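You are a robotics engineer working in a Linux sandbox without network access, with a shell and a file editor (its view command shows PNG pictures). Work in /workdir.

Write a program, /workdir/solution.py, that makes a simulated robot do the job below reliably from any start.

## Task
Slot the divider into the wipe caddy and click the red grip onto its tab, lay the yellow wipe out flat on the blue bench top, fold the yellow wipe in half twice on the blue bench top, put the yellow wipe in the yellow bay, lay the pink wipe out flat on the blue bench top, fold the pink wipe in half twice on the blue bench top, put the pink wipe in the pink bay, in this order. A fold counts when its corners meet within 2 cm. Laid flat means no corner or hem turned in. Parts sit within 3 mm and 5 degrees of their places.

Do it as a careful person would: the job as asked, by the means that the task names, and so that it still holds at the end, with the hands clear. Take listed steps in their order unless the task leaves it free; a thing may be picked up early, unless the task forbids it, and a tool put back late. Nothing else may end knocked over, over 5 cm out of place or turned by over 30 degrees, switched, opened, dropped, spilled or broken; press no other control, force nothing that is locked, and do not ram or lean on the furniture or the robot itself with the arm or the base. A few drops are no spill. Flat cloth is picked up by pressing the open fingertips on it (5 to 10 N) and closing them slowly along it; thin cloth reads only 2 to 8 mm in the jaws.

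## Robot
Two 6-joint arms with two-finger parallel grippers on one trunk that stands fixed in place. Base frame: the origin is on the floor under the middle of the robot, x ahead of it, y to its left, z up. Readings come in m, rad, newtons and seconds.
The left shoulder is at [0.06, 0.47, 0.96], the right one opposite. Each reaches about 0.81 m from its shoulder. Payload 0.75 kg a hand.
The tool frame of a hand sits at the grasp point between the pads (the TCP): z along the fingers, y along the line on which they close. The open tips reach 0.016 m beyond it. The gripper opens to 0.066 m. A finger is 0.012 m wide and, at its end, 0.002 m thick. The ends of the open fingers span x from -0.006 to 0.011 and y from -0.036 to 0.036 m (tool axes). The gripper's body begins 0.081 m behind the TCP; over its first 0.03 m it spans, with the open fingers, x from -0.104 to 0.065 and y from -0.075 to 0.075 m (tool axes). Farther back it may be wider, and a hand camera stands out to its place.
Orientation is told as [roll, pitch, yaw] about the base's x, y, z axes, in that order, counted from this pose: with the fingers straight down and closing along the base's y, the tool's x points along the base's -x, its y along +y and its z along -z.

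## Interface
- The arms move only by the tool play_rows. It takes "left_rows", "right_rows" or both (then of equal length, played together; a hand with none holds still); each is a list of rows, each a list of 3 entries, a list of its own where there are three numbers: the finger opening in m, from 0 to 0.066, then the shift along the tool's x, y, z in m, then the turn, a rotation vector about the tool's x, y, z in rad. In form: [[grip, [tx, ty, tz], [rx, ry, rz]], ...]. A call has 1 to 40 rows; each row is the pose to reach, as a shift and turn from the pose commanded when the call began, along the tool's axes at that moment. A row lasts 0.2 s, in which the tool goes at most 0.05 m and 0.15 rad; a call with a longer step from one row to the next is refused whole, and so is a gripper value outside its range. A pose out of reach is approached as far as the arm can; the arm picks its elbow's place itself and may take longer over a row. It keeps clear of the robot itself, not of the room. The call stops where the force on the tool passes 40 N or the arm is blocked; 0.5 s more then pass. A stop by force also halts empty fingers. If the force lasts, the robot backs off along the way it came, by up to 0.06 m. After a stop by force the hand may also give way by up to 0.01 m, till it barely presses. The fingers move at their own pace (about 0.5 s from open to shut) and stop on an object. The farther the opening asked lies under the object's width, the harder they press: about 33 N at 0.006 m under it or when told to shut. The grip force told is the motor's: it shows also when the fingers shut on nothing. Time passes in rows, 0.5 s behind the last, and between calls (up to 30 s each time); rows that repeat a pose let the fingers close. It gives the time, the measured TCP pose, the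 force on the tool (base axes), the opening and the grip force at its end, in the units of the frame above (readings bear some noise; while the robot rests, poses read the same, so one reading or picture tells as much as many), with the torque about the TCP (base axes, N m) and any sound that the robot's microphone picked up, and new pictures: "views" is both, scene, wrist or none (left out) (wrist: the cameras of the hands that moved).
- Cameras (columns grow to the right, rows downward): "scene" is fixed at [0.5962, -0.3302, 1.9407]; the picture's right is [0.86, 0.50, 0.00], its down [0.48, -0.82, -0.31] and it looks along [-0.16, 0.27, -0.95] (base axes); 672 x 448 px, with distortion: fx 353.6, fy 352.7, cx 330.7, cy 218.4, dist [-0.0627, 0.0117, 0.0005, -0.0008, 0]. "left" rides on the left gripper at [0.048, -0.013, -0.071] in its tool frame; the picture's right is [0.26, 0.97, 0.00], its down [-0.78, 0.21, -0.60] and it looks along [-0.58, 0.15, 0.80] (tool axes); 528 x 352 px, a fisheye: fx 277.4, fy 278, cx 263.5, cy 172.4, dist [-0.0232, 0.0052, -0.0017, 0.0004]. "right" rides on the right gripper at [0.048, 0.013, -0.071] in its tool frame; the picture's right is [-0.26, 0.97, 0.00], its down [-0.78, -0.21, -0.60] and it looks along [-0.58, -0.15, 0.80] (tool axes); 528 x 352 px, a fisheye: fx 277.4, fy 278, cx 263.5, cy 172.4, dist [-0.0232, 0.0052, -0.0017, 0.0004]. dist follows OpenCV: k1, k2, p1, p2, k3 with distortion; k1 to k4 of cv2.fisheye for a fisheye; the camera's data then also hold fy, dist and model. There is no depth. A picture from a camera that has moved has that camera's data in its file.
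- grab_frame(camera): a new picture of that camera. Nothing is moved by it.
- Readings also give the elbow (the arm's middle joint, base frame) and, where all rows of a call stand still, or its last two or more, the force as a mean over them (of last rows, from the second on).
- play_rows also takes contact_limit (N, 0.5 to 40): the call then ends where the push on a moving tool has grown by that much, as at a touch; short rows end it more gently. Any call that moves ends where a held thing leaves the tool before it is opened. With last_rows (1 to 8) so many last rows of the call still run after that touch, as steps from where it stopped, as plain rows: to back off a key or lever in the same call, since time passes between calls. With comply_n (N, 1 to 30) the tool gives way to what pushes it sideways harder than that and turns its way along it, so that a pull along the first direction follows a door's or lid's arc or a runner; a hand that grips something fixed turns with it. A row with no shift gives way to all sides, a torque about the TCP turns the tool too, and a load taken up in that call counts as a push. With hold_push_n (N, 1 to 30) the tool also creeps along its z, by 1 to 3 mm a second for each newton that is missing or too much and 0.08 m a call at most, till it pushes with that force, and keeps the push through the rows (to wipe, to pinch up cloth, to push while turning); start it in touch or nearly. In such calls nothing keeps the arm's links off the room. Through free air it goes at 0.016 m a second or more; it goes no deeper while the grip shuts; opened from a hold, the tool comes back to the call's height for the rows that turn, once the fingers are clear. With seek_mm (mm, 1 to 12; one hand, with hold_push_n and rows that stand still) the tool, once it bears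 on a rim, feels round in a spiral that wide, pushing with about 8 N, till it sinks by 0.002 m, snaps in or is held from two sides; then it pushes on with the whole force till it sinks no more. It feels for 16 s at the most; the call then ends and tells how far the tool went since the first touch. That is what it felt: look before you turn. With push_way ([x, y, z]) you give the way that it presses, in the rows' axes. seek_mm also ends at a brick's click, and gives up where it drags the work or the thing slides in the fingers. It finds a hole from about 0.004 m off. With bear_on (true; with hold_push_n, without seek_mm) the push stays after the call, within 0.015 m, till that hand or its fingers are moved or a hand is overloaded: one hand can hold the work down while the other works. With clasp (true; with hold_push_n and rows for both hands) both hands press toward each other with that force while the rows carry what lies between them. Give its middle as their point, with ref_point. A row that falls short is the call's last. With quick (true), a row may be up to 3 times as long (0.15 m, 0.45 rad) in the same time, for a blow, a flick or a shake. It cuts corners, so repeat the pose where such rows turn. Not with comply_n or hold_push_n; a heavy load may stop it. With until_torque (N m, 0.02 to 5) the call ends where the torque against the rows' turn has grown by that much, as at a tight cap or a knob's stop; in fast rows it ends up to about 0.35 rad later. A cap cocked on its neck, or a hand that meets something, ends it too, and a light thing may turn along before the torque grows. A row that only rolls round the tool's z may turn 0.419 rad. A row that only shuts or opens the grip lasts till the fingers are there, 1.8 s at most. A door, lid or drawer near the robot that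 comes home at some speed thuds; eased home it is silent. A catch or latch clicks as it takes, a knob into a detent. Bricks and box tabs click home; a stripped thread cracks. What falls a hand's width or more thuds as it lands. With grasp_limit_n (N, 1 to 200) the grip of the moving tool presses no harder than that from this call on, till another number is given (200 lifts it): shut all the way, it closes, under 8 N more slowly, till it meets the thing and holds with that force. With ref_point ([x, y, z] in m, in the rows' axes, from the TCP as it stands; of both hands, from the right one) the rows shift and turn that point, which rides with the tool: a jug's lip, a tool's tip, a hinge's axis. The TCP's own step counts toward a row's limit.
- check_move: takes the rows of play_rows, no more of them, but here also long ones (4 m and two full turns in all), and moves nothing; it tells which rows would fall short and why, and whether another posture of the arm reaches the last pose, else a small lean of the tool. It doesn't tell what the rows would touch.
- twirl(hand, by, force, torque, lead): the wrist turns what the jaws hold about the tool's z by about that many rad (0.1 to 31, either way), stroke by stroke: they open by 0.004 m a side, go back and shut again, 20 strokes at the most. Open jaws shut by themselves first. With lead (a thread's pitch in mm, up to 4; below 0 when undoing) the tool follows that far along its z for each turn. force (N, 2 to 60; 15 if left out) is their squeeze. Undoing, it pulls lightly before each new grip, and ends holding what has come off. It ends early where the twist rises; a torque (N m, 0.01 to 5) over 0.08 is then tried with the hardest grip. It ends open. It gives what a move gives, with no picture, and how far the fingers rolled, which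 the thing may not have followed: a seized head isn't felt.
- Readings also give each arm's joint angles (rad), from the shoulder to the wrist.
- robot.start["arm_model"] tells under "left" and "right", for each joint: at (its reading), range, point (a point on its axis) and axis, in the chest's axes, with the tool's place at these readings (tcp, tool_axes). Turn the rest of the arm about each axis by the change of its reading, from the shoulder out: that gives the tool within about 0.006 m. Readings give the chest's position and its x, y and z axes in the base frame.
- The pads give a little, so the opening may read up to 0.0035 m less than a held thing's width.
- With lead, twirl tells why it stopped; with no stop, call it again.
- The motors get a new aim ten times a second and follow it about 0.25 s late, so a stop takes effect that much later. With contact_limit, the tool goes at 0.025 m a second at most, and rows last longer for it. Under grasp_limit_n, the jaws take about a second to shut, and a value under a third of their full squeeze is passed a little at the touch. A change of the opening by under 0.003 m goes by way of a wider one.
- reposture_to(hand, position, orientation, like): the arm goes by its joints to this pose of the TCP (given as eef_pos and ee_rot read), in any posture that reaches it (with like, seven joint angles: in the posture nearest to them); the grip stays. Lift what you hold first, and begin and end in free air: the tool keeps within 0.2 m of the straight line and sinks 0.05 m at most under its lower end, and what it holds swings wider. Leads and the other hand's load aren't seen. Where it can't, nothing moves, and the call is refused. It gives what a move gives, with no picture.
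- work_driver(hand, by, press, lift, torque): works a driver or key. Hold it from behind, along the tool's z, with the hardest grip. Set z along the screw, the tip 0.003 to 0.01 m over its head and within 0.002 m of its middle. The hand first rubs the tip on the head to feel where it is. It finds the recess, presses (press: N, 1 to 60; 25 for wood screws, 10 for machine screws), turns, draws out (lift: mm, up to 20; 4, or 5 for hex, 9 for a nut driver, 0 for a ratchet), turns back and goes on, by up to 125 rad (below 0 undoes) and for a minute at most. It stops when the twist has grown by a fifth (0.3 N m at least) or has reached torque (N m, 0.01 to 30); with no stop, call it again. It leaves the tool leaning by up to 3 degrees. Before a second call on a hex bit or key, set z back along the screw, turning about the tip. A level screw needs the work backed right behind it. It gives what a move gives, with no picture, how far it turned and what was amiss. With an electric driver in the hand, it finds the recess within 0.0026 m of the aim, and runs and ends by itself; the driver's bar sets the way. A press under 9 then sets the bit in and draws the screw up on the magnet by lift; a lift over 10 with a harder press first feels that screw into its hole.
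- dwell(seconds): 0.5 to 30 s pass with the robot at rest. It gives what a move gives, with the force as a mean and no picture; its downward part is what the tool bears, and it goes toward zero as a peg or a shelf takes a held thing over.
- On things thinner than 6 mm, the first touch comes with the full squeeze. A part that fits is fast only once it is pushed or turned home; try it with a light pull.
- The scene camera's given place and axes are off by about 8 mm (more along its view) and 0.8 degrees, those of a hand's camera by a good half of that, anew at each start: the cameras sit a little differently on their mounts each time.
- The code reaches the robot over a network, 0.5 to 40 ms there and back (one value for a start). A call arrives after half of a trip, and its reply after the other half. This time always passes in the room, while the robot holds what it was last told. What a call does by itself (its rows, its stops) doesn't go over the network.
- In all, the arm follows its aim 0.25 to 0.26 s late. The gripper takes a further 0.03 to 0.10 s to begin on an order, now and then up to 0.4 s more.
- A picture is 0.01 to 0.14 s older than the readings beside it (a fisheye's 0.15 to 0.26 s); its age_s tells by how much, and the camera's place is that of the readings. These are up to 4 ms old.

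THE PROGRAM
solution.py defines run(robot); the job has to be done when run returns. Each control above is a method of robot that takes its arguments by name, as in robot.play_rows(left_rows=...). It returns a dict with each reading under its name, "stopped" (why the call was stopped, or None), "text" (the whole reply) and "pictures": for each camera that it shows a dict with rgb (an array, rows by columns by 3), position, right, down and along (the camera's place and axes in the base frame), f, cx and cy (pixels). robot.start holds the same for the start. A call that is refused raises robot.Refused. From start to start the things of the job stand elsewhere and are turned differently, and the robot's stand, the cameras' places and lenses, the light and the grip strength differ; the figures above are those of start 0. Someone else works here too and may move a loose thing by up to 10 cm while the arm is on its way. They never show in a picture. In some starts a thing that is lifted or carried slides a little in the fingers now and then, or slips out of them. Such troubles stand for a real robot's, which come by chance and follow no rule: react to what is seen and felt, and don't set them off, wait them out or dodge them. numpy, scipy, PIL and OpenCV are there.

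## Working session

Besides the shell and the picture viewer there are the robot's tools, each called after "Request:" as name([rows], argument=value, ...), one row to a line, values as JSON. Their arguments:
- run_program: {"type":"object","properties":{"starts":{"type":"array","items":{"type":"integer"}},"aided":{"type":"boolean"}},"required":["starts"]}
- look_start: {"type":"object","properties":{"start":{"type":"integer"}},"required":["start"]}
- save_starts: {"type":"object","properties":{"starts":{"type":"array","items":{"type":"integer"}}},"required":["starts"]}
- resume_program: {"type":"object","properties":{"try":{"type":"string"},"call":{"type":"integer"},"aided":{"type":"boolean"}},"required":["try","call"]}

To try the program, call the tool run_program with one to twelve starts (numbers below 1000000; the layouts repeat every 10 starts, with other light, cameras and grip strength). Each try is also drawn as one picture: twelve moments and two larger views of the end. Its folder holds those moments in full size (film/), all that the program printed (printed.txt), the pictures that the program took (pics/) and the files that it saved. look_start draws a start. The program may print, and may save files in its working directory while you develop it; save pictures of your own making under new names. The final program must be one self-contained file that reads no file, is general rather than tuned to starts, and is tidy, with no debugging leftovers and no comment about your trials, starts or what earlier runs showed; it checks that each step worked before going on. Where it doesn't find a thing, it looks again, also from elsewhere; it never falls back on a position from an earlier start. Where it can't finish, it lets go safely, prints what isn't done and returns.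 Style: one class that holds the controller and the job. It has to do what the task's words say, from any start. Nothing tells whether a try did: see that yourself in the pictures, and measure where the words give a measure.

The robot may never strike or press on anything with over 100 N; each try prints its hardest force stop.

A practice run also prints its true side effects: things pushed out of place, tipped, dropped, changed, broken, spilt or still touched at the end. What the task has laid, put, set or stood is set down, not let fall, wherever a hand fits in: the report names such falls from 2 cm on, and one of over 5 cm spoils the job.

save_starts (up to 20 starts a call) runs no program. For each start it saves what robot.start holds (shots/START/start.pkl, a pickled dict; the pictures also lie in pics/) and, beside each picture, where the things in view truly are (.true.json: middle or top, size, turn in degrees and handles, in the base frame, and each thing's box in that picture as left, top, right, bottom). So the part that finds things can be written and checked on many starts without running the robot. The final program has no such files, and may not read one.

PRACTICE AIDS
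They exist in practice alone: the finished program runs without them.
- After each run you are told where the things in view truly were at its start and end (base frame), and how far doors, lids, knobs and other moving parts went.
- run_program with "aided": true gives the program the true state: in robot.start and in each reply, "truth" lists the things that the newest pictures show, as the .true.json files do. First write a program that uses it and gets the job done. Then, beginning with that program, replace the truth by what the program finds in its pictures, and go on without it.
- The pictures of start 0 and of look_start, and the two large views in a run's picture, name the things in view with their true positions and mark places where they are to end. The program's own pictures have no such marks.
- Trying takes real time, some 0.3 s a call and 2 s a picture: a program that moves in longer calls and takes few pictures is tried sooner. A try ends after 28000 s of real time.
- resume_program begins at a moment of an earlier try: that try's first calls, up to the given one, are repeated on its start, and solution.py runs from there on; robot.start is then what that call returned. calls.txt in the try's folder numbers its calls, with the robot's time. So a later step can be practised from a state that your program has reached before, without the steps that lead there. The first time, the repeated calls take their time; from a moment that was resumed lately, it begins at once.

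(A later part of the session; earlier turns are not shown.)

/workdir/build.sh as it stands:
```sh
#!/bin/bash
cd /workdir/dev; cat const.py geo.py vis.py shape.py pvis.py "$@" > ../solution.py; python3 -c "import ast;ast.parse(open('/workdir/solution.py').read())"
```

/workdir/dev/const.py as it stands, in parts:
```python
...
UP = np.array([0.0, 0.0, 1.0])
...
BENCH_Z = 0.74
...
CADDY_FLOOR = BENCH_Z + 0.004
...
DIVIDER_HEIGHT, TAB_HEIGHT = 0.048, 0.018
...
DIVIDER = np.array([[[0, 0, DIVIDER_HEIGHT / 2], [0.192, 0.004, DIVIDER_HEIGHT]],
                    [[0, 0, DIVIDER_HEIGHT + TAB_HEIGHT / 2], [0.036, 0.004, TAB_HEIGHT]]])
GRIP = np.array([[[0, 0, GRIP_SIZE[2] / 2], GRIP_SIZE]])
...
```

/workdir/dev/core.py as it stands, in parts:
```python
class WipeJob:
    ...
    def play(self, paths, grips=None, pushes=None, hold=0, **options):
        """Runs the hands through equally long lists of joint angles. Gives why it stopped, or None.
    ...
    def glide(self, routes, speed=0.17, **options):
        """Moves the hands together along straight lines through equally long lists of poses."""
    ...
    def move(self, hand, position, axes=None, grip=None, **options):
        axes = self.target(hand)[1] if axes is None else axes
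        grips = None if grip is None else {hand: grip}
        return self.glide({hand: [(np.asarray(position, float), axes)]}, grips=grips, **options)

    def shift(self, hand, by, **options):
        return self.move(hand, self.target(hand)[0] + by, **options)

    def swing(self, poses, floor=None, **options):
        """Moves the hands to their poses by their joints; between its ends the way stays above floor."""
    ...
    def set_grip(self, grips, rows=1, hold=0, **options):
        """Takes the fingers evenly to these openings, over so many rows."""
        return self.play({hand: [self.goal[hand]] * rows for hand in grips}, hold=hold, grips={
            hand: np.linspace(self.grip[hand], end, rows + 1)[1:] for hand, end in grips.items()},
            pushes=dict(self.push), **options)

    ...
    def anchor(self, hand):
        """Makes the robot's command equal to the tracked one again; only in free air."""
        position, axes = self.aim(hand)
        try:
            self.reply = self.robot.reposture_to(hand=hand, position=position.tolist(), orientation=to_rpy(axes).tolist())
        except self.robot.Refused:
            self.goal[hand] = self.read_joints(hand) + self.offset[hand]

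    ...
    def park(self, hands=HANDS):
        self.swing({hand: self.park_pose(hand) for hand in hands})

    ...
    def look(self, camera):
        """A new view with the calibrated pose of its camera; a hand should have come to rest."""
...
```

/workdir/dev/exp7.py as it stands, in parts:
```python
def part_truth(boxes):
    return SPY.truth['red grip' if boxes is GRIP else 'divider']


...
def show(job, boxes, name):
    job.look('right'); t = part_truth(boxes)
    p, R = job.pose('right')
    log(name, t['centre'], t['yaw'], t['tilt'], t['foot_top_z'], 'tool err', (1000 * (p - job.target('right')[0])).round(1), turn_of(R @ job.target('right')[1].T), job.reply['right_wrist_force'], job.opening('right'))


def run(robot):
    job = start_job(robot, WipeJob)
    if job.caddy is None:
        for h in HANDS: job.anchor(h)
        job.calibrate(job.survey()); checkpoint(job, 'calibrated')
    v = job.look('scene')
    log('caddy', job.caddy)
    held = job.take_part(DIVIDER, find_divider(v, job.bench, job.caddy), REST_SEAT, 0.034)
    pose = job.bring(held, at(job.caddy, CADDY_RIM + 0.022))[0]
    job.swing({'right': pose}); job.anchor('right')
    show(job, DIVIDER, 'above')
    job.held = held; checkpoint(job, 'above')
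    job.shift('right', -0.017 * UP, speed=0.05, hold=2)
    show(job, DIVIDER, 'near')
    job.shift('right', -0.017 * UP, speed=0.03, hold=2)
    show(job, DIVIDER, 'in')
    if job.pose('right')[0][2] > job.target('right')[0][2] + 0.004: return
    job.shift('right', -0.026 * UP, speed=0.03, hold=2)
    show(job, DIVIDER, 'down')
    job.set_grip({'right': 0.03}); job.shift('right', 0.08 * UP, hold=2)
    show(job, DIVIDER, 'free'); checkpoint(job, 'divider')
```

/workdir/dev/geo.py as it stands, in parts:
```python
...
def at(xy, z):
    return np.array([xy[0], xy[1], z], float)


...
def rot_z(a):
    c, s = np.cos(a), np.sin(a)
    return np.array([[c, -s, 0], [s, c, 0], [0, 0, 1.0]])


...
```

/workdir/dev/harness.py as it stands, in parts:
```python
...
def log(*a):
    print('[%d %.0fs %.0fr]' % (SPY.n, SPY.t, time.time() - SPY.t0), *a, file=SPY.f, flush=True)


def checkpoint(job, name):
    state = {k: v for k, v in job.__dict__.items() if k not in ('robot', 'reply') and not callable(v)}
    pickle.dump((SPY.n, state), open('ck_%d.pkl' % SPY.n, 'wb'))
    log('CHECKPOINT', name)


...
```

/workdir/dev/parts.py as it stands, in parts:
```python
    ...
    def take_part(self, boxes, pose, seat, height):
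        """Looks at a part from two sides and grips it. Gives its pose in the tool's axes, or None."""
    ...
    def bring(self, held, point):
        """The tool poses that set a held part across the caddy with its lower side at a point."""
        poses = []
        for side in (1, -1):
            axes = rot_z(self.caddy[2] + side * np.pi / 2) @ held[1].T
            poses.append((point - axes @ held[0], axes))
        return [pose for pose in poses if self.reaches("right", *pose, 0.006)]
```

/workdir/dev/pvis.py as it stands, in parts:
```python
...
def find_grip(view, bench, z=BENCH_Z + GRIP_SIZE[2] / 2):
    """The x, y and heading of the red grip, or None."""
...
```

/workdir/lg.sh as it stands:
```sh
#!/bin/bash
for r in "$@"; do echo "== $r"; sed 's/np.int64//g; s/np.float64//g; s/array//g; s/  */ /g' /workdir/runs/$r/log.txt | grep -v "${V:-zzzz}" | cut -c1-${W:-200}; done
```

```bash
cd /workdir; ./lg.sh $(ls runs | grep ^028)
```

```text
== 028_start0
[24 58s 49r] CHECKPOINT calibrated
[25 58s 50r] caddy [ 0.4529 -0.2504 0.0009]
[28 64s 54r] sight_part [ 0.8 -0.8 15.3] share 0.54 truth err (([-1.7, -1.4]), (0.5))
[31 69s 57r] sight_part [-0.6 -0.9 0.9] share 0.56 truth err (([-2.2, -2.3]), (0.5))
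[32 70s 58r] before close [ 0.7 -0.1 -1.4] [-0.0002 0.0033 -0.0027]
[33 72s 59r] closed 0.0029 [0.0022 0. 0.0462] [[-1.0, -0.004, 0.007], [-0.004, 1.0, -0.003], [-0.007, -0.003, -1.0]]
[37 80s 67r] above [0.454, -0.249, 0.829] 90.0 1 [0.795, 0.863] tool err [-1.1 -0. -4.3] [-0.0023 0.0087 -0.0015] [7.9, 4.8, -4.1] 0.0029
[37 80s 67r] CHECKPOINT above
[39 81s 69r] near [0.455, -0.248, 0.817] 90.0 0 [0.783, 0.85] tool err [-0.3 0.5 0.2] [0.0007 0.0025 0.0026] [-0.2, -1.3, 3.7] 0.0029
[41 82s 71r] in [0.456, -0.251, 0.803] 90.0 5 [0.761, 0.845] tool err [ 1.1 -2.1 3.3] [ 0.0029 0.0002 -0.0022] [0.1, -1.4, 7.2] 0.0029
[43 84s 74r] down [0.458, -0.249, 0.794] 90.0 11 [0.744, 0.845] tool err [ 3.7 -0.9 19.5] [ 0.0098 -0.0101 -0.0007] [-7.4, -5.5, 32.2] 0.0031
[46 87s 77r] free [0.458, -0.249, 0.794] 90.0 11 [0.744, 0.845] tool err [-3.4 -0. -0.9] [-0.0031 0.0049 0.004 ] [-0.5, -1.1, -6.3] 0.0299
[46 87s 77r] CHECKPOINT divider
== 028_start3
[24 59s 50r] CHECKPOINT calibrated
[25 59s 51r] caddy [ 0.4518 -0.2505 -0.0035]
[28 65s 55r] sight_part [-5.4 -0.1 1.7] share 0.57 truth err (([-3.3, 0.5]), (-0.0))
[31 69s 59r] sight_part [-0.1 -0.8 -0.7] share 0.58 truth err (([-3.4, -0.3]), (-0.1))
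[32 71s 60r] before close [ 0.1 0.4 -1.3] [0.0035 0.0046 0.0032]
[33 72s 61r] closed 0.0028 [ 0.0002 -0. 0.0456] [[-1.0, 0.003, 0.009], [0.002, 1.0, -0.005], [-0.009, -0.005, -1.0]]
[37 79s 68r] above [0.454, -0.251, 0.831] 90.0 0 [0.798, 0.865] tool err [-1. 0.4 -4.4] [-0.0048 0.0052 -0.0009] [11.1, 5.3, -4.4] 0.0028
[37 79s 68r] CHECKPOINT above
[39 80s 70r] near [0.454, -0.251, 0.818] 90.0 0 [0.785, 0.851] tool err [-0.8 0.9 -0.5] [-0.0017 -0.0005 0.0026] [1.1, 0.7, 2.6] 0.0028
[41 82s 73r] in [0.454, -0.25, 0.801] 90.0 0 [0.768, 0.834] tool err [-0.4 0.9 -0.4] [-0.0016 -0.0011 0.003 ] [1.4, 0.9, 2.4] 0.0028
[43 84s 75r] down [0.455, -0.25, 0.777] 90.0 0 [0.744, 0.81] tool err [0.3 0.8 1.2] [-0.0019 -0.0021 0.0059] [-1.0, -0.1, 7.8] 0.0028
[46 86s 78r] free [0.455, -0.25, 0.777] 90.0 0 [0.744, 0.81] tool err [ 0.7 1.5 -2.7] [-0.0064 0.0049 0.0057] [0.1, 0.0, -6.0] 0.03
[46 86s 78r] CHECKPOINT divider
== 028_start8
[24 57s 49r] CHECKPOINT calibrated
[25 57s 50r] caddy [ 0.5007 -0.1498 0.0035]
[28 63s 55r] sight_part [ 1.3 4.3 -7.6] share 0.58 truth err (([-3.9, 3.4]), (0.7))
[31 68s 58r] sight_part [ 0.7 -1. -1. ] share 0.49 truth err (([-3.2, 2.3]), (0.7))
[32 70s 59r] before close [-1.8 0.7 -3.7] [ 0.0054 0.0071 -0.0038]
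[33 71s 60r] closed 0.003 [0.0069 0. 0.0442] [[-0.974, 0.004, -0.227], [0.006, 1.0, -0.009], [0.227, -0.01, -0.974]]
[37 77s 67r] above [0.504, -0.153, 0.827] 90.0 1 [0.793, 0.861] tool err [-0.7 -1.7 -8.4] [-0.0082 0.0103 -0.0006] [14.6, 9.0, -4.6] 0.003
[37 77s 67r] CHECKPOINT above
[39 79s 69r] near [0.506, -0.152, 0.817] 90.0 0 [0.783, 0.85] tool err [ 0.3 -1.4 -1.5] [-0.0061 -0.003 0.0018] [2.2, 0.6, 4.1] 0.003
[41 80s 71r] in [0.504, -0.15, 0.799] 90.0 1 [0.765, 0.834] tool err [-1. 0.7 -1.8] [-0.0017 0.0024 0.004 ] [0.1, -0.6, 3.4] 0.003
[43 82s 74r] down [0.505, -0.149, 0.777] 90.0 0 [0.744, 0.81] tool err [-0.4 1.4 1.4] [0.0043 0.0003 0.0036] [1.2, 1.0, 7.3] 0.003
[46 85s 77r] free [0.505, -0.149, 0.777] 90.0 0 [0.744, 0.81] tool err [-2.3 -0.5 -8.9] [-0.0088 0.01 0.0052] [-0.1, -1.1, -6.1] 0.03
[46 85s 77r] CHECKPOINT divider
== 028_start9
[24 58s 50r] CHECKPOINT calibrated
[25 58s 51r] caddy [ 0.4544 -0.2521 -0.0044]
[28 63s 54r] sight_part [ 5.2 -0.3 -29.3] share 0.57 truth err (([-1.7, -2.5]), (-0.1))
[31 68s 58r] sight_part [-0.3 0.3 1.3] share 0.57 truth err (([-2. , -2.2]), (-0.0))
[32 69s 59r] before close [ 0.5 -1.2 -1.1] [-0.0006 0.0042 -0.0021]
[33 71s 60r] closed 0.0029 [0.0025 0. 0.0481] [[-1.0, -0.002, 0.004], [-0.002, 1.0, 0.003], [-0.004, 0.003, -1.0]]
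[37 77s 66r] above [0.455, -0.251, 0.832] 90.0 1 [0.798, 0.865] tool err [-0.6 -0.6 -3.5] [-0.0031 0.0063 -0.002 ] [9.9, 5.8, -3.9] 0.0029
[37 77s 66r] CHECKPOINT above
[39 78s 68r] near [0.454, -0.251, 0.818] 90.0 0 [0.785, 0.851] tool err [-0.9 -0.2 0.1] [0.0014 0.0009 0.002 ] [0.9, 0.7, 3.8] 0.0029
[41 80s 71r] in [0.455, -0.25, 0.801] 90.0 0 [0.768, 0.835] tool err [ 0.2 -0. 0.4] [0.0015 0.0009 0.0021] [0.7, 0.0, 3.0] 0.0029
[43 82s 73r] down [0.455, -0.25, 0.777] 90.0 0 [0.744, 0.81] tool err [-0. 0.1 1.6] [ 0.0014 -0.001 0.0022] [1.1, -0.5, 8.2] 0.0029
[46 84s 77r] free [0.455, -0.25, 0.777] 90.0 0 [0.744, 0.81] tool err [-0. 0.2 -4.7] [-0.0034 0.0043 0.0039] [-0.4, -0.7, -5.4] 0.0299
[46 84s 77r] CHECKPOINT divider
```

```bash
cd /workdir/dev; cat >> parts.py <<'E'

    def work_in(self, pose, start, end, along, across=0.0):
        """Lowers what the right hand holds between two heights over its seat, rubbing it to and fro."""
        position, axes = pose
        turns = np.arange(int(round((start - end) / 0.004)) * 4 + 1) * np.pi / 2
        self.glide({"right": [(position + height * UP + rot_z(self.caddy[2]) @ [across * np.sin(0.6 * angle), along * np.sin(angle), 0], axes)
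                              for height, angle in zip(np.linspace(start, end, len(turns)), turns)] + [(position + end * UP, axes)]},
                   speed=0.04, hold=1)
        return self.pose("right")[0][2] - position[2]

    def press_home(self, pose, force):
        """Presses what the right hand holds onto its seat. Gives how far above it the hand stays."""
        self.move("right", *pose, speed=0.04)
        self.play({"right": [self.goal["right"]] * 3}, pushes={"right": force * np.arange(1, 4) / 3}, hold=1)
        return self.pose("right")[0][2] - pose[0][2]
E
python3 - <<'E'
s=open('exp7.py').read()
a=s.index("    pose = job.bring(held")
s=s[:a]+'''    pose = job.bring(held, at(job.caddy, CADDY_FLOOR))[0]
    job.swing({'right': (pose[0] + 0.062 * UP, pose[1])}); job.anchor('right')
    job.move('right', pose[0] + 0.042 * UP, speed=0.05)
    show(job, DIVIDER, 'near')
    log('work', job.work_in(pose, 0.040, 0.024, 0.003))
    show(job, DIVIDER, 'in')
    log('home', job.press_home(pose, 6))
    show(job, DIVIDER, 'down')
    p, R = job.pose('right'); job.seat = p + R @ held[0]; log('seat', job.seat)
    job.set_grip({'right': 0.03}); job.shift('right', 0.08 * UP)
    job.park(['right']); checkpoint(job, 'divider')
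    held = job.take_part(GRIP, find_grip(job.look('scene'), job.bench), BENCH_Z, 0.006)
    job.shift('right', 0.05 * UP)
    pose = job.bring(held, at(job.seat, CADDY_FLOOR + DIVIDER_HEIGHT))[0]
    job.swing({'right': (pose[0] + 0.045 * UP, pose[1])}); job.anchor('right')
    job.held = held; checkpoint(job, 'above')
    for h in (0.021, 0.016, 0.012, 0.008, 0.004):
        job.move('right', pose[0] + h * UP, speed=0.04, hold=1)
        show(job, GRIP, 'h %.3f' % h)
    for f in (6, 12, 20):
        log('home', job.press_home(pose, f)); show(job, GRIP, 'f %d' % f)
    job.move('right', pose[0] + 0.002 * UP)
    job.set_grip({'right': 0.04}); job.shift('right', 0.06 * UP, hold=2); show(job, GRIP, 'free'); log(part_truth(DIVIDER))
    job.park(['right']); checkpoint(job, 'fitted')
'''
open('exp7.py','w').write(s)
E
cd ..; ./build.sh core.py cloth.py parts.py harness.py expb.py exp7.py
```

```text
(no output)
```

Request:
run_program(starts=[0,2,4,9], aided=true)

```text
start 0: the program ran to its end; ended at 135 s after 83 calls; force stops 0; side effects: none; picture: runs/029_start0/film.png
truly, at the start (base frame, m): divider middle [0.617, -0.428, 0.779], turned -16.0 degrees; red grip middle [0.433, -0.501, 0.751], turned -13.0 degrees; yellow wipe middle [0.337, 0.4, 0.765], its own corners [[0.321, 0.513, 0.741], [0.325, 0.408, 0.745], [0.435, 0.328, 0.754], [0.25, 0.416, 0.775]], 28% lying open; blue bench top top [0.51, 0.05, 0.74], turned -90.0 degrees; yellow bay top [0.355, -0.25, 0.744], turned -90.0 degrees; pink wipe middle [0.569, 0.405, 0.762], its own corners [[0.605, 0.476, 0.745], [0.536, 0.43, 0.745], [0.515, 0.291, 0.777], [0.682, 0.417, 0.745]], 27% lying open; pink bay top [0.555, -0.25, 0.744], turned -90.0 degrees; white wash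 tray middle [0.346, 0.354, 0.752], turned -92.0 degrees; divider rest middle [0.617, -0.428, 0.752], turned -16.0 degrees
truly, at the end (base frame, m): divider middle [0.455, -0.249, 0.777], turned 90.0 degrees; red grip middle [0.455, -0.249, 0.807], turned 91.0 degrees; yellow wipe middle [0.337, 0.4, 0.765], its own corners [[0.321, 0.513, 0.741], [0.325, 0.408, 0.745], [0.435, 0.328, 0.754], [0.25, 0.416, 0.775]], 28% lying open; blue bench top top [0.51, 0.05, 0.74], turned -90.0 degrees; yellow bay top [0.355, -0.25, 0.744], turned -90.0 degrees; pink wipe middle [0.569, 0.405, 0.762], its own corners [[0.605, 0.476, 0.745], [0.536, 0.43, 0.745], [0.515, 0.291, 0.777], [0.682, 0.417, 0.745]], 27% lying open; pink bay top [0.555, -0.25, 0.744], turned -90.0 degrees; white wash tray middle [0.346, 0.354, 0.752], turned -92.0 degrees

start 2: the program ran to its end; ended at 135 s after 83 calls; force stops 0; side effects: none; picture: runs/029_start2/film.png
truly, at the start (base frame, m): divider middle [0.445, -0.375, 0.779], turned -23.0 degrees; red grip middle [0.424, -0.472, 0.751], turned 1.0 degrees; yellow wipe middle [0.394, 0.458, 0.766], its own corners [[0.377, 0.579, 0.747], [0.38, 0.465, 0.745], [0.498, 0.38, 0.771], [0.34, 0.498, 0.751]], 19% lying open; blue bench top top [0.56, 0.1, 0.74], turned -90.0 degrees; yellow bay top [0.405, -0.2, 0.744], turned -90.0 degrees; pink wipe middle [0.617, 0.46, 0.758], its own corners [[0.64, 0.537, 0.741], [0.575, 0.464, 0.741], [0.584, 0.322, 0.744], [0.732, 0.508, 0.741]], 32% lying open; pink bay top [0.605, -0.2, 0.744], turned -90.0 degrees; white wash tray middle [0.399, 0.481, 0.752], turned -102.0 degrees; black wash tray middle [0.465, 0.099, 0.752], turned -10.0 degrees; wipe caddy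 middle [0.505, -0.2, 0.76], turned -90.0 degrees
truly, at the end (base frame, m): divider middle [0.505, -0.201, 0.777], turned 90.0 degrees; red grip middle [0.505, -0.201, 0.807], turned 90.0 degrees; yellow wipe middle [0.394, 0.458, 0.766], its own corners [[0.377, 0.579, 0.747], [0.38, 0.465, 0.745], [0.498, 0.38, 0.771], [0.34, 0.498, 0.751]], 19% lying open; blue bench top top [0.56, 0.1, 0.74], turned -90.0 degrees; yellow bay top [0.405, -0.2, 0.744], turned -90.0 degrees; pink wipe middle [0.617, 0.46, 0.758], its own corners [[0.64, 0.537, 0.741], [0.575, 0.464, 0.741], [0.584, 0.322, 0.744], [0.732, 0.508, 0.741]], 32% lying open; pink bay top [0.605, -0.2, 0.744], turned -90.0 degrees; white wash tray middle [0.399, 0.481, 0.752], turned -102.0 degrees; divider rest middle [0.444, -0.375, 0.752], turned -22.0 degrees

start 4: the program crashed; ended at 101 s after 54 calls; force stops 0; side effects: none; picture: runs/029_start4/film.png
truly, at the start (base frame, m): divider middle [0.583, -0.476, 0.779], turned 24.0 degrees; red grip middle [0.46, -0.543, 0.751], turned 81.0 degrees; yellow wipe middle [0.291, 0.361, 0.766], its own corners [[0.277, 0.479, 0.746], [0.281, 0.367, 0.745], [0.388, 0.265, 0.748], [0.232, 0.394, 0.745]], 19% lying open; blue bench top top [0.46, 0.0, 0.74], turned -90.0 degrees; yellow bay top [0.305, -0.3, 0.744], turned -90.0 degrees; pink wipe middle [0.518, 0.361, 0.763], its own corners [[0.546, 0.45, 0.747], [0.479, 0.368, 0.745], [0.459, 0.247, 0.767], [0.62, 0.361, 0.752]], 26% lying open; pink bay top [0.505, -0.3, 0.744], turned -90.0 degrees; wipe caddy middle [0.405, -0.3, 0.76], turned -90.0 degrees; black wash tray middle [0.54, 0.304, 0.752], turned -78.0 degrees; white wash tray middle [0.296, 0.408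, 0.752], turned -92.0 degrees; divider rest middle [0.583, -0.476, 0.752], turned 24.0 degrees
truly, at the end (base frame, m): divider middle [0.404, -0.3, 0.777], turned 90.0 degrees; red grip middle [0.389, -0.578, 0.751], turned 69.0 degrees; yellow wipe middle [0.291, 0.361, 0.766], its own corners [[0.277, 0.479, 0.746], [0.281, 0.367, 0.745], [0.388, 0.265, 0.748], [0.232, 0.394, 0.745]], 19% lying open; blue bench top top [0.46, 0.0, 0.74], turned -90.0 degrees; yellow bay top [0.305, -0.3, 0.744], turned -90.0 degrees; pink wipe middle [0.518, 0.361, 0.763], its own corners [[0.546, 0.45, 0.747], [0.479, 0.368, 0.745], [0.459, 0.247, 0.767], [0.62, 0.361, 0.752]], 26% lying open; pink bay top [0.505, -0.3, 0.744], turned -90.0 degrees; divider rest middle [0.583, -0.475, 0.752], turned 24.0 degrees; wipe caddy middle [0.405, -0.3, 0.76], turned -90.0 degrees; white wash tray middle [0.296, 0.408, 0.752], turned -92.0 degrees
Traceback (most recent call last):
  File "solution.py", line 1427, in run
    pose = job.bring(held, at(job.seat, CADDY_FLOOR + DIVIDER_HEIGHT))[0]
           ~~~~~~~~~^^^^^^^^^^^^^^^^^^^^^^^^^^^^^^^^^^^^^^^^^^^^^^^^^^
  File "solution.py", line 1174, in bring
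    axes = rot_z(self.caddy[2] + side * np.pi / 2) @ held[1].T
                                                     ~~~~^^^
TypeError: 'NoneType' object is not subscriptable

start 9: the program ran to its end; ended at 132 s after 83 calls; force stops 0; side effects: none; picture: runs/029_start9/film.png
truly, at the start (base frame, m): divider middle [0.584, -0.412, 0.779], turned 16.0 degrees; red grip middle [0.348, -0.039, 0.751], turned 154.0 degrees; yellow wipe middle [0.336, 0.404, 0.762], its own corners [[0.318, 0.52, 0.745], [0.332, 0.418, 0.745], [0.422, 0.281, 0.741], [0.254, 0.417, 0.742]], 29% lying open; blue bench top top [0.51, 0.05, 0.74], turned -90.0 degrees; yellow bay top [0.355, -0.25, 0.744], turned -90.0 degrees; pink wipe middle [0.567, 0.41, 0.758], its own corners [[0.59, 0.487, 0.741], [0.525, 0.414, 0.741], [0.534, 0.271, 0.744], [0.683, 0.458, 0.741]], 32% lying open; pink bay top [0.555, -0.25, 0.744], turned -90.0 degrees; white wash tray middle [0.353, 0.472, 0.752], turned -75.0 degrees; black wash tray middle [0.643, 0.042, 0.752], turned 163.0 degrees; divider rest middle [0.584, -0.412, 0.752], turned 16.0 degrees
truly, at the end (base frame, m): divider middle [0.455, -0.251, 0.777], turned 90.0 degrees; red grip middle [0.455, -0.251, 0.807], turned -90.0 degrees; yellow wipe middle [0.336, 0.404, 0.762], its own corners [[0.318, 0.52, 0.745], [0.332, 0.418, 0.745], [0.422, 0.281, 0.741], [0.254, 0.417, 0.742]], 29% lying open; blue bench top top [0.51, 0.05, 0.74], turned -90.0 degrees; yellow bay top [0.355, -0.25, 0.744], turned -90.0 degrees; pink wipe middle [0.567, 0.41, 0.758], its own corners [[0.59, 0.487, 0.741], [0.525, 0.414, 0.741], [0.534, 0.271, 0.744], [0.683, 0.458, 0.741]], 32% lying open; pink bay top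 [0.555, -0.25, 0.744], turned -90.0 degrees; white wash tray middle [0.353, 0.472, 0.752], turned -75.0 degrees
```

```bash
cd /workdir; V="CHECK\|closed\|before" ./lg.sh $(ls runs | grep ^029)
```

```text
== 029_start0
[25 58s 50r] caddy [ 0.4522 -0.2505 0.0013]
[28 64s 54r] sight_part [ 0.8 -0.4 7.9] share 0.55 truth err (([-2.1, -1.2]), (0.5))
[31 69s 58r] sight_part [-0.6 -0.5 0.8] share 0.58 truth err (([-2.7, -1.7]), (0.6))
[38 81s 69r] near [0.456, -0.248, 0.819] 89.0 0 [0.785, 0.853] tool err [0.4 0.8 1.6] [ 0.002 0.003 -0.0027] [0.7, -0.7, 3.8] 0.0029
[39 85s 72r] work 0.02331411850765719
[40 85s 74r] in [0.456, -0.25, 0.799] 90.0 0 [0.765, 0.832] tool err [ 0.6 -0.7 -0.7] [0.0035 0.0036 0.0054] [-8.0, -5.2, 1.5] 0.0029
[42 88s 76r] home 0.0009320840344140269
[43 88s 76r] down [0.456, -0.249, 0.777] 90.0 0 [0.744, 0.81] tool err [0.7 0.1 0.9] [-0.0011 -0.0029 -0.0006] [4.8, 0.9, 14.9] 0.0029
[43 88s 76r] seat [ 0.4531 -0.2505 0.7449]
[50 101s 86r] sight_part [-1.1 1.9 2.4] share 0.97 truth err (([1.7, 0.8]), (0.8))
[53 106s 89r] sight_part [ -0.7 1. -21.1] share 0.74 truth err (([1. , 1.8]), (-0.4))
[61 118s 101r] h 0.021 [0.456, -0.249, 0.822] 91.0 1 [0.811, 0.834] tool err [ 0.5 1.8 -0.2] [0.0027 0.0024 0.005 ] [0.4, 0.3, 4.0] 0.0172
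[63 119s 103r] h 0.016 [0.456, -0.249, 0.819] 91.0 1 [0.807, 0.83] tool err [0.5 1.8 1. ] [0.003 0.0025 0.0036] [0.5, 0.1, 5.9] 0.0172
[65 120s 105r] h 0.012 [0.455, -0.249, 0.812] 91.0 1 [0.801, 0.823] tool err [-0.6 1.5 -1.7] [0.0016 0.0047 0.0036] [1.5, 1.1, 4.2] 0.0172
[67 121s 107r] h 0.008 [0.456, -0.249, 0.808] 91.0 1 [0.797, 0.819] tool err [-0.2 1.9 -1.6] [0.0019 0.0049 0.0041] [1.0, 1.5, 3.5] 0.0172
[68 122s 108r] TEXT ['heard: snap']
[69 122s 109r] h 0.004 [0.456, -0.249, 0.807] 91.0 0 [0.796, 0.818] tool err [-0. 1.7 1.3] [0.0041 0.0021 0.0044] [1.2, 1.1, 6.8] 0.0172
[71 124s 111r] home 0.0048861435918530205
[72 124s 112r] f 6 [0.456, -0.249, 0.807] 91.0 0 [0.796, 0.818] tool err [0.1 1.7 4.9] [ 0.0042 -0.0009 0.0046] [-3.7, -1.4, 16.0] 0.0172
[74 126s 114r] home 0.004682926319239833
[75 126s 115r] f 12 [0.456, -0.249, 0.807] 91.0 0 [0.796, 0.818] tool err [0.2 1.6 4.7] [ 0.0063 -0.0038 0.0047] [3.3, 2.1, 23.3] 0.0172
[77 128s 117r] home 0.00457235159303182
[78 128s 118r] f 20 [0.456, -0.249, 0.807] 91.0 0 [0.796, 0.818] tool err [0.3 1.6 4.6] [ 0.0062 -0.0017 0.0067] [-8.1, -4.8, 27.0] 0.0172
[82 131s 121r] free [0.455, -0.249, 0.807] 91.0 0 [0.796, 0.818] tool err [ 0.5 1. -2.5] [-0.0025 0.0078 0.0055] [0.1, -0.1, -5.8] 0.0403
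[82 131s 121r] {'name': 'divider', 'centre': [0.455, -0.249, 0.777], 'size': [0.192, 0.004, 0.066], 'yaw': 90.0, 'tilt': 0, 'foot_top_z': [0.744, 0.81]}
== 029_start2
[25 58s 51r] caddy [ 0.5086 -0.1995 -0.0004]
[28 66s 55r] sight_part [-7.3 1.3 3.5] share 0.58 truth err (([2.5, 1.8]), (0.4))
[31 70s 59r] sight_part [0.1 0.1 0.7] share 0.54 truth err (([2.6, 1.9]), (0.5))
[38 80s 67r] near [0.504, -0.2, 0.817] 90.0 0 [0.783, 0.85] tool err [-0.7 0.1 -2.2] [-0.0039 0.0019 0.0018] [3.1, 0.0, 3.4] 0.0029
[39 84s 71r] work 0.02103608665651646
[40 84s 72r] in [0.504, -0.201, 0.798] 90.0 0 [0.764, 0.831] tool err [-0.6 -0.8 -3. ] [-0.0043 0.0026 0.0028] [-10.7, -6.4, -0.2] 0.0029
[42 87s 74r] home 0.0002863221259395976
[43 87s 75r] down [0.505, -0.2, 0.777] 90.0 0 [0.744, 0.81] tool err [ 0.6 -0.2 0.3] [-0.0026 -0.0016 0.0019] [6.0, 4.4, 12.6] 0.0029
[43 87s 75r] seat [ 0.5093 -0.1999 0.7443]
[50 99s 85r] sight_part [ 0.7 1.1 -30.5] share 0.94 truth err (([-3.8, -0.5]), (0.7))
[53 104s 88r] sight_part [-0.4 -0.3 -8. ] share 0.82 truth err (([-4.2, -0.9]), (0.3))
[61 117s 100r] h 0.021 [0.506, -0.202, 0.821] 90.0 0 [0.81, 0.833] tool err [ 0.1 0.5 -2.6] [-0.0036 0.0007 0.0018] [2.2, 1.6, 3.1] 0.0168
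[63 118s 102r] h 0.016 [0.506, -0.201, 0.819] 90.0 0 [0.808, 0.83] tool err [0.8 1.1 0.1] [-0.0016 -0.0013 0.0017] [1.6, 1.3, 5.4] 0.0168
[65 119s 104r] h 0.012 [0.507, -0.201, 0.819] 90.0 0 [0.808, 0.83] tool err [1. 1.5 3.6] [ 0.0004 -0.0032 0.0017] [1.6, 1.6, 9.0] 0.0168
[67 120s 106r] h 0.008 [0.506, -0.201, 0.809] 90.0 0 [0.798, 0.82] tool err [ 0.3 1.1 -2.1] [-0.0038 0.0016 0.0032] [2.4, 2.3, 3.8] 0.0168
[68 121s 107r] TEXT ['heard: snap']
[69 121s 108r] h 0.004 [0.506, -0.201, 0.807] 90.0 0 [0.796, 0.818] tool err [-0.1 1.4 -0. ] [-0.0018 0.0026 0.0011] [1.3, 1.5, 4.2] 0.0168
[71 123s 110r] home 0.0037130869849671955
[72 123s 111r] f 6 [0.506, -0.201, 0.807] 90.0 0 [0.796, 0.818] tool err [0. 1.3 3.7] [ 0.0002 -0.0034 0.002 ] [-6.0, -3.4, 16.5] 0.0168
[74 125s 113r] home 0.0036261495204168437
[75 125s 114r] f 12 [0.506, -0.201, 0.807] 90.0 0 [0.796, 0.818] tool err [0. 1.4 3.6] [ 0.0022 -0.0044 0.002 ] [5.1, 3.2, 19.9] 0.0168
[77 127s 116r] home 0.00352472410096627
[78 127s 117r] f 20 [0.505, -0.201, 0.807] 90.0 0 [0.796, 0.818] tool err [-0.1 1.3 3.5] [ 0.0022 -0.0034 0.002 ] [-8.1, -4.2, 26.3] 0.0168
[82 131s 122r] free [0.505, -0.201, 0.807] 90.0 0 [0.796, 0.818] tool err [-1.6 0.5 -4.5] [-0.0061 0.008 0.0059] [-1.3, 0.2, -6.1] 0.0399
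[82 131s 122r] {'name': 'divider', 'centre': [0.505, -0.201, 0.777], 'size': [0.192, 0.004, 0.066], 'yaw': 90.0, 'tilt': 0, 'foot_top_z': [0.744, 0.81]}
== 029_start4
[25 59s 49r] caddy [ 0.3999 -0.3021 -0.0101]
[28 65s 52r] sight_part [-3. 0.7 2.2] share 0.57 truth err (([-6.7, -0.8]), (-0.7))
[31 69s 56r] sight_part [-0.3 0.6 1.8] share 0.60 truth err (([-6.9, -0.2]), (-0.6))
[38 79s 64r] near [0.407, -0.301, 0.819] 90.0 0 [0.786, 0.852] tool err [ 1.5 -0.2 0.1] [-0.0039 0.0021 0.0001] [-1.1, -0.3, 3.2] 0.003
[39 83s 67r] work 0.026095173484439682
[40 83s 68r] in [0.406, -0.3, 0.803] 90.0 0 [0.77, 0.837] tool err [0.1 0.5 2.1] [ 0.0014 -0.0061 0.0007] [-5.6, -3.1, 2.1] 0.003
[42 86s 71r] home -0.0003381597608496101
[43 86s 72r] down [0.405, -0.3, 0.777] 90.0 0 [0.744, 0.81] tool err [-0.9 0.3 -0.3] [-0.0006 0.0001 0. ] [-0.4, -0.3, 9.3] 0.003
[43 86s 72r] seat [ 0.3991 -0.3018 0.7437]
[50 96s 80r] sight_part [ 0.9 0. -0.7] share 0.97 truth err (([-3.2, 5.8]), (-0.7))
[53 100s 83r] sight_part [0. 0. 0.] share 0.00 truth err (([ 43.3, -58.3]), (11.3))
== 029_start9
[25 58s 49r] caddy [ 0.4546 -0.2517 -0.0043]
[28 63s 52r] sight_part [ 5. -0.2 -18.8] share 0.57 truth err (([-1.6, -2.1]), (0.0))
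[31 68s 56r] sight_part [-0. 0.5 0.1] share 0.56 truth err (([-1.6, -1.6]), (0.0))
[38 78s 65r] near [0.455, -0.25, 0.82] 90.0 0 [0.786, 0.853] tool err [-0.5 -0.4 0.7] [-0.0017 0.0012 -0.0015] [1.4, 1.0, 2.7] 0.0029
[39 82s 68r] work 0.022374528360652235
[40 82s 69r] in [0.455, -0.25, 0.799] 90.0 0 [0.766, 0.832] tool err [-0.1 -0.3 -1.6] [-0.0006 0.0012 0.0027] [-9.0, -6.0, 0.3] 0.0029
[42 84s 72r] home 3.162863495265178e-05
[43 84s 73r] down [0.455, -0.25, 0.777] 90.0 0 [0.744, 0.81] tool err [ 0.2 -0.2 0. ] [ 0.001 -0.0039 0.0028] [-2.8, -2.9, 10.8] 0.0029
[43 84s 73r] seat [ 0.455 -0.2519 0.744 ]
[50 97s 83r] sight_part [ 0.5 -0.5 -1.7] share 0.94 truth err (([-0.6, 0.2]), (0.6))
[53 102s 86r] sight_part [ 0.2 0.3 -11.7] share 0.85 truth err (([-0.5, 0.5]), (-0.1))
[61 115s 97r] h 0.021 [0.457, -0.251, 0.825] -90.0 0 [0.814, 0.836] tool err [ 0.9 -0.2 1.2] [ 0.0013 -0.0014 -0.0015] [0.7, -0.3, 3.3] 0.0167
[63 116s 99r] h 0.016 [0.456, -0.251, 0.82] -90.0 0 [0.809, 0.831] tool err [ 0.3 -0.4 0.5] [ 0.0014 -0.0014 -0.0014] [0.6, 0.9, 4.4] 0.0167
[65 116s 101r] h 0.012 [0.455, -0.251, 0.815] -90.0 0 [0.804, 0.826] tool err [-0.7 -0.7 -0.1] [ 0.0024 -0.0014 -0.0014] [0.7, 1.7, 3.2] 0.0167
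[67 117s 103r] h 0.008 [0.455, -0.251, 0.811] -90.0 0 [0.8, 0.822] tool err [-0.4 -0.3 -0.5] [ 0.0024 -0.0014 -0.0013] [0.7, 0.2, 4.3] 0.0167
[69 118s 105r] h 0.004 [0.456, -0.251, 0.808] -90.0 0 [0.797, 0.819] tool err [ 0. -0. 1.] [ 0.0024 -0.0014 -0.0013] [0.7, 0.8, 5.3] 0.0167
[70 119s 106r] TEXT ['heard: snap']
[71 120s 107r] home 0.003522543997019789
[72 120s 108r] f 6 [0.456, -0.251, 0.807] -90.0 0 [0.796, 0.818] tool err [ 0.2 -0.3 3.5] [ 0.0013 -0.0023 0.0007] [-2.4, -1.7, 16.2] 0.0167
[74 122s 110r] home 0.0034217244251431023
[75 122s 111r] f 12 [0.456, -0.251, 0.807] -90.0 0 [0.796, 0.818] tool err [ 0.3 -0.3 3.4] [ 0.0022 -0.0034 0.0007] [0.0, -0.1, 23.2] 0.0167
[77 125s 113r] home 0.003324600125312993
[78 125s 114r] f 20 [0.456, -0.251, 0.807] -90.0 0 [0.796, 0.818] tool err [ 0.4 -0.1 3.3] [ 0.0004 -0.0013 -0.0013] [1.2, 1.8, 28.7] 0.0167
[82 128s 117r] free [0.455, -0.251, 0.807] -90.0 0 [0.796, 0.818] tool err [-0.8 -1.1 -0.7] [-0.0006 0.0007 0.0003] [-0.1, -0.2, -5.6] 0.0398
[82 128s 117r] {'name': 'divider', 'centre': [0.455, -0.251, 0.777], 'size': [0.192, 0.004, 0.066], 'yaw': 90.0, 'tilt': 0, 'foot_top_z': [0.744, 0.81]}
```

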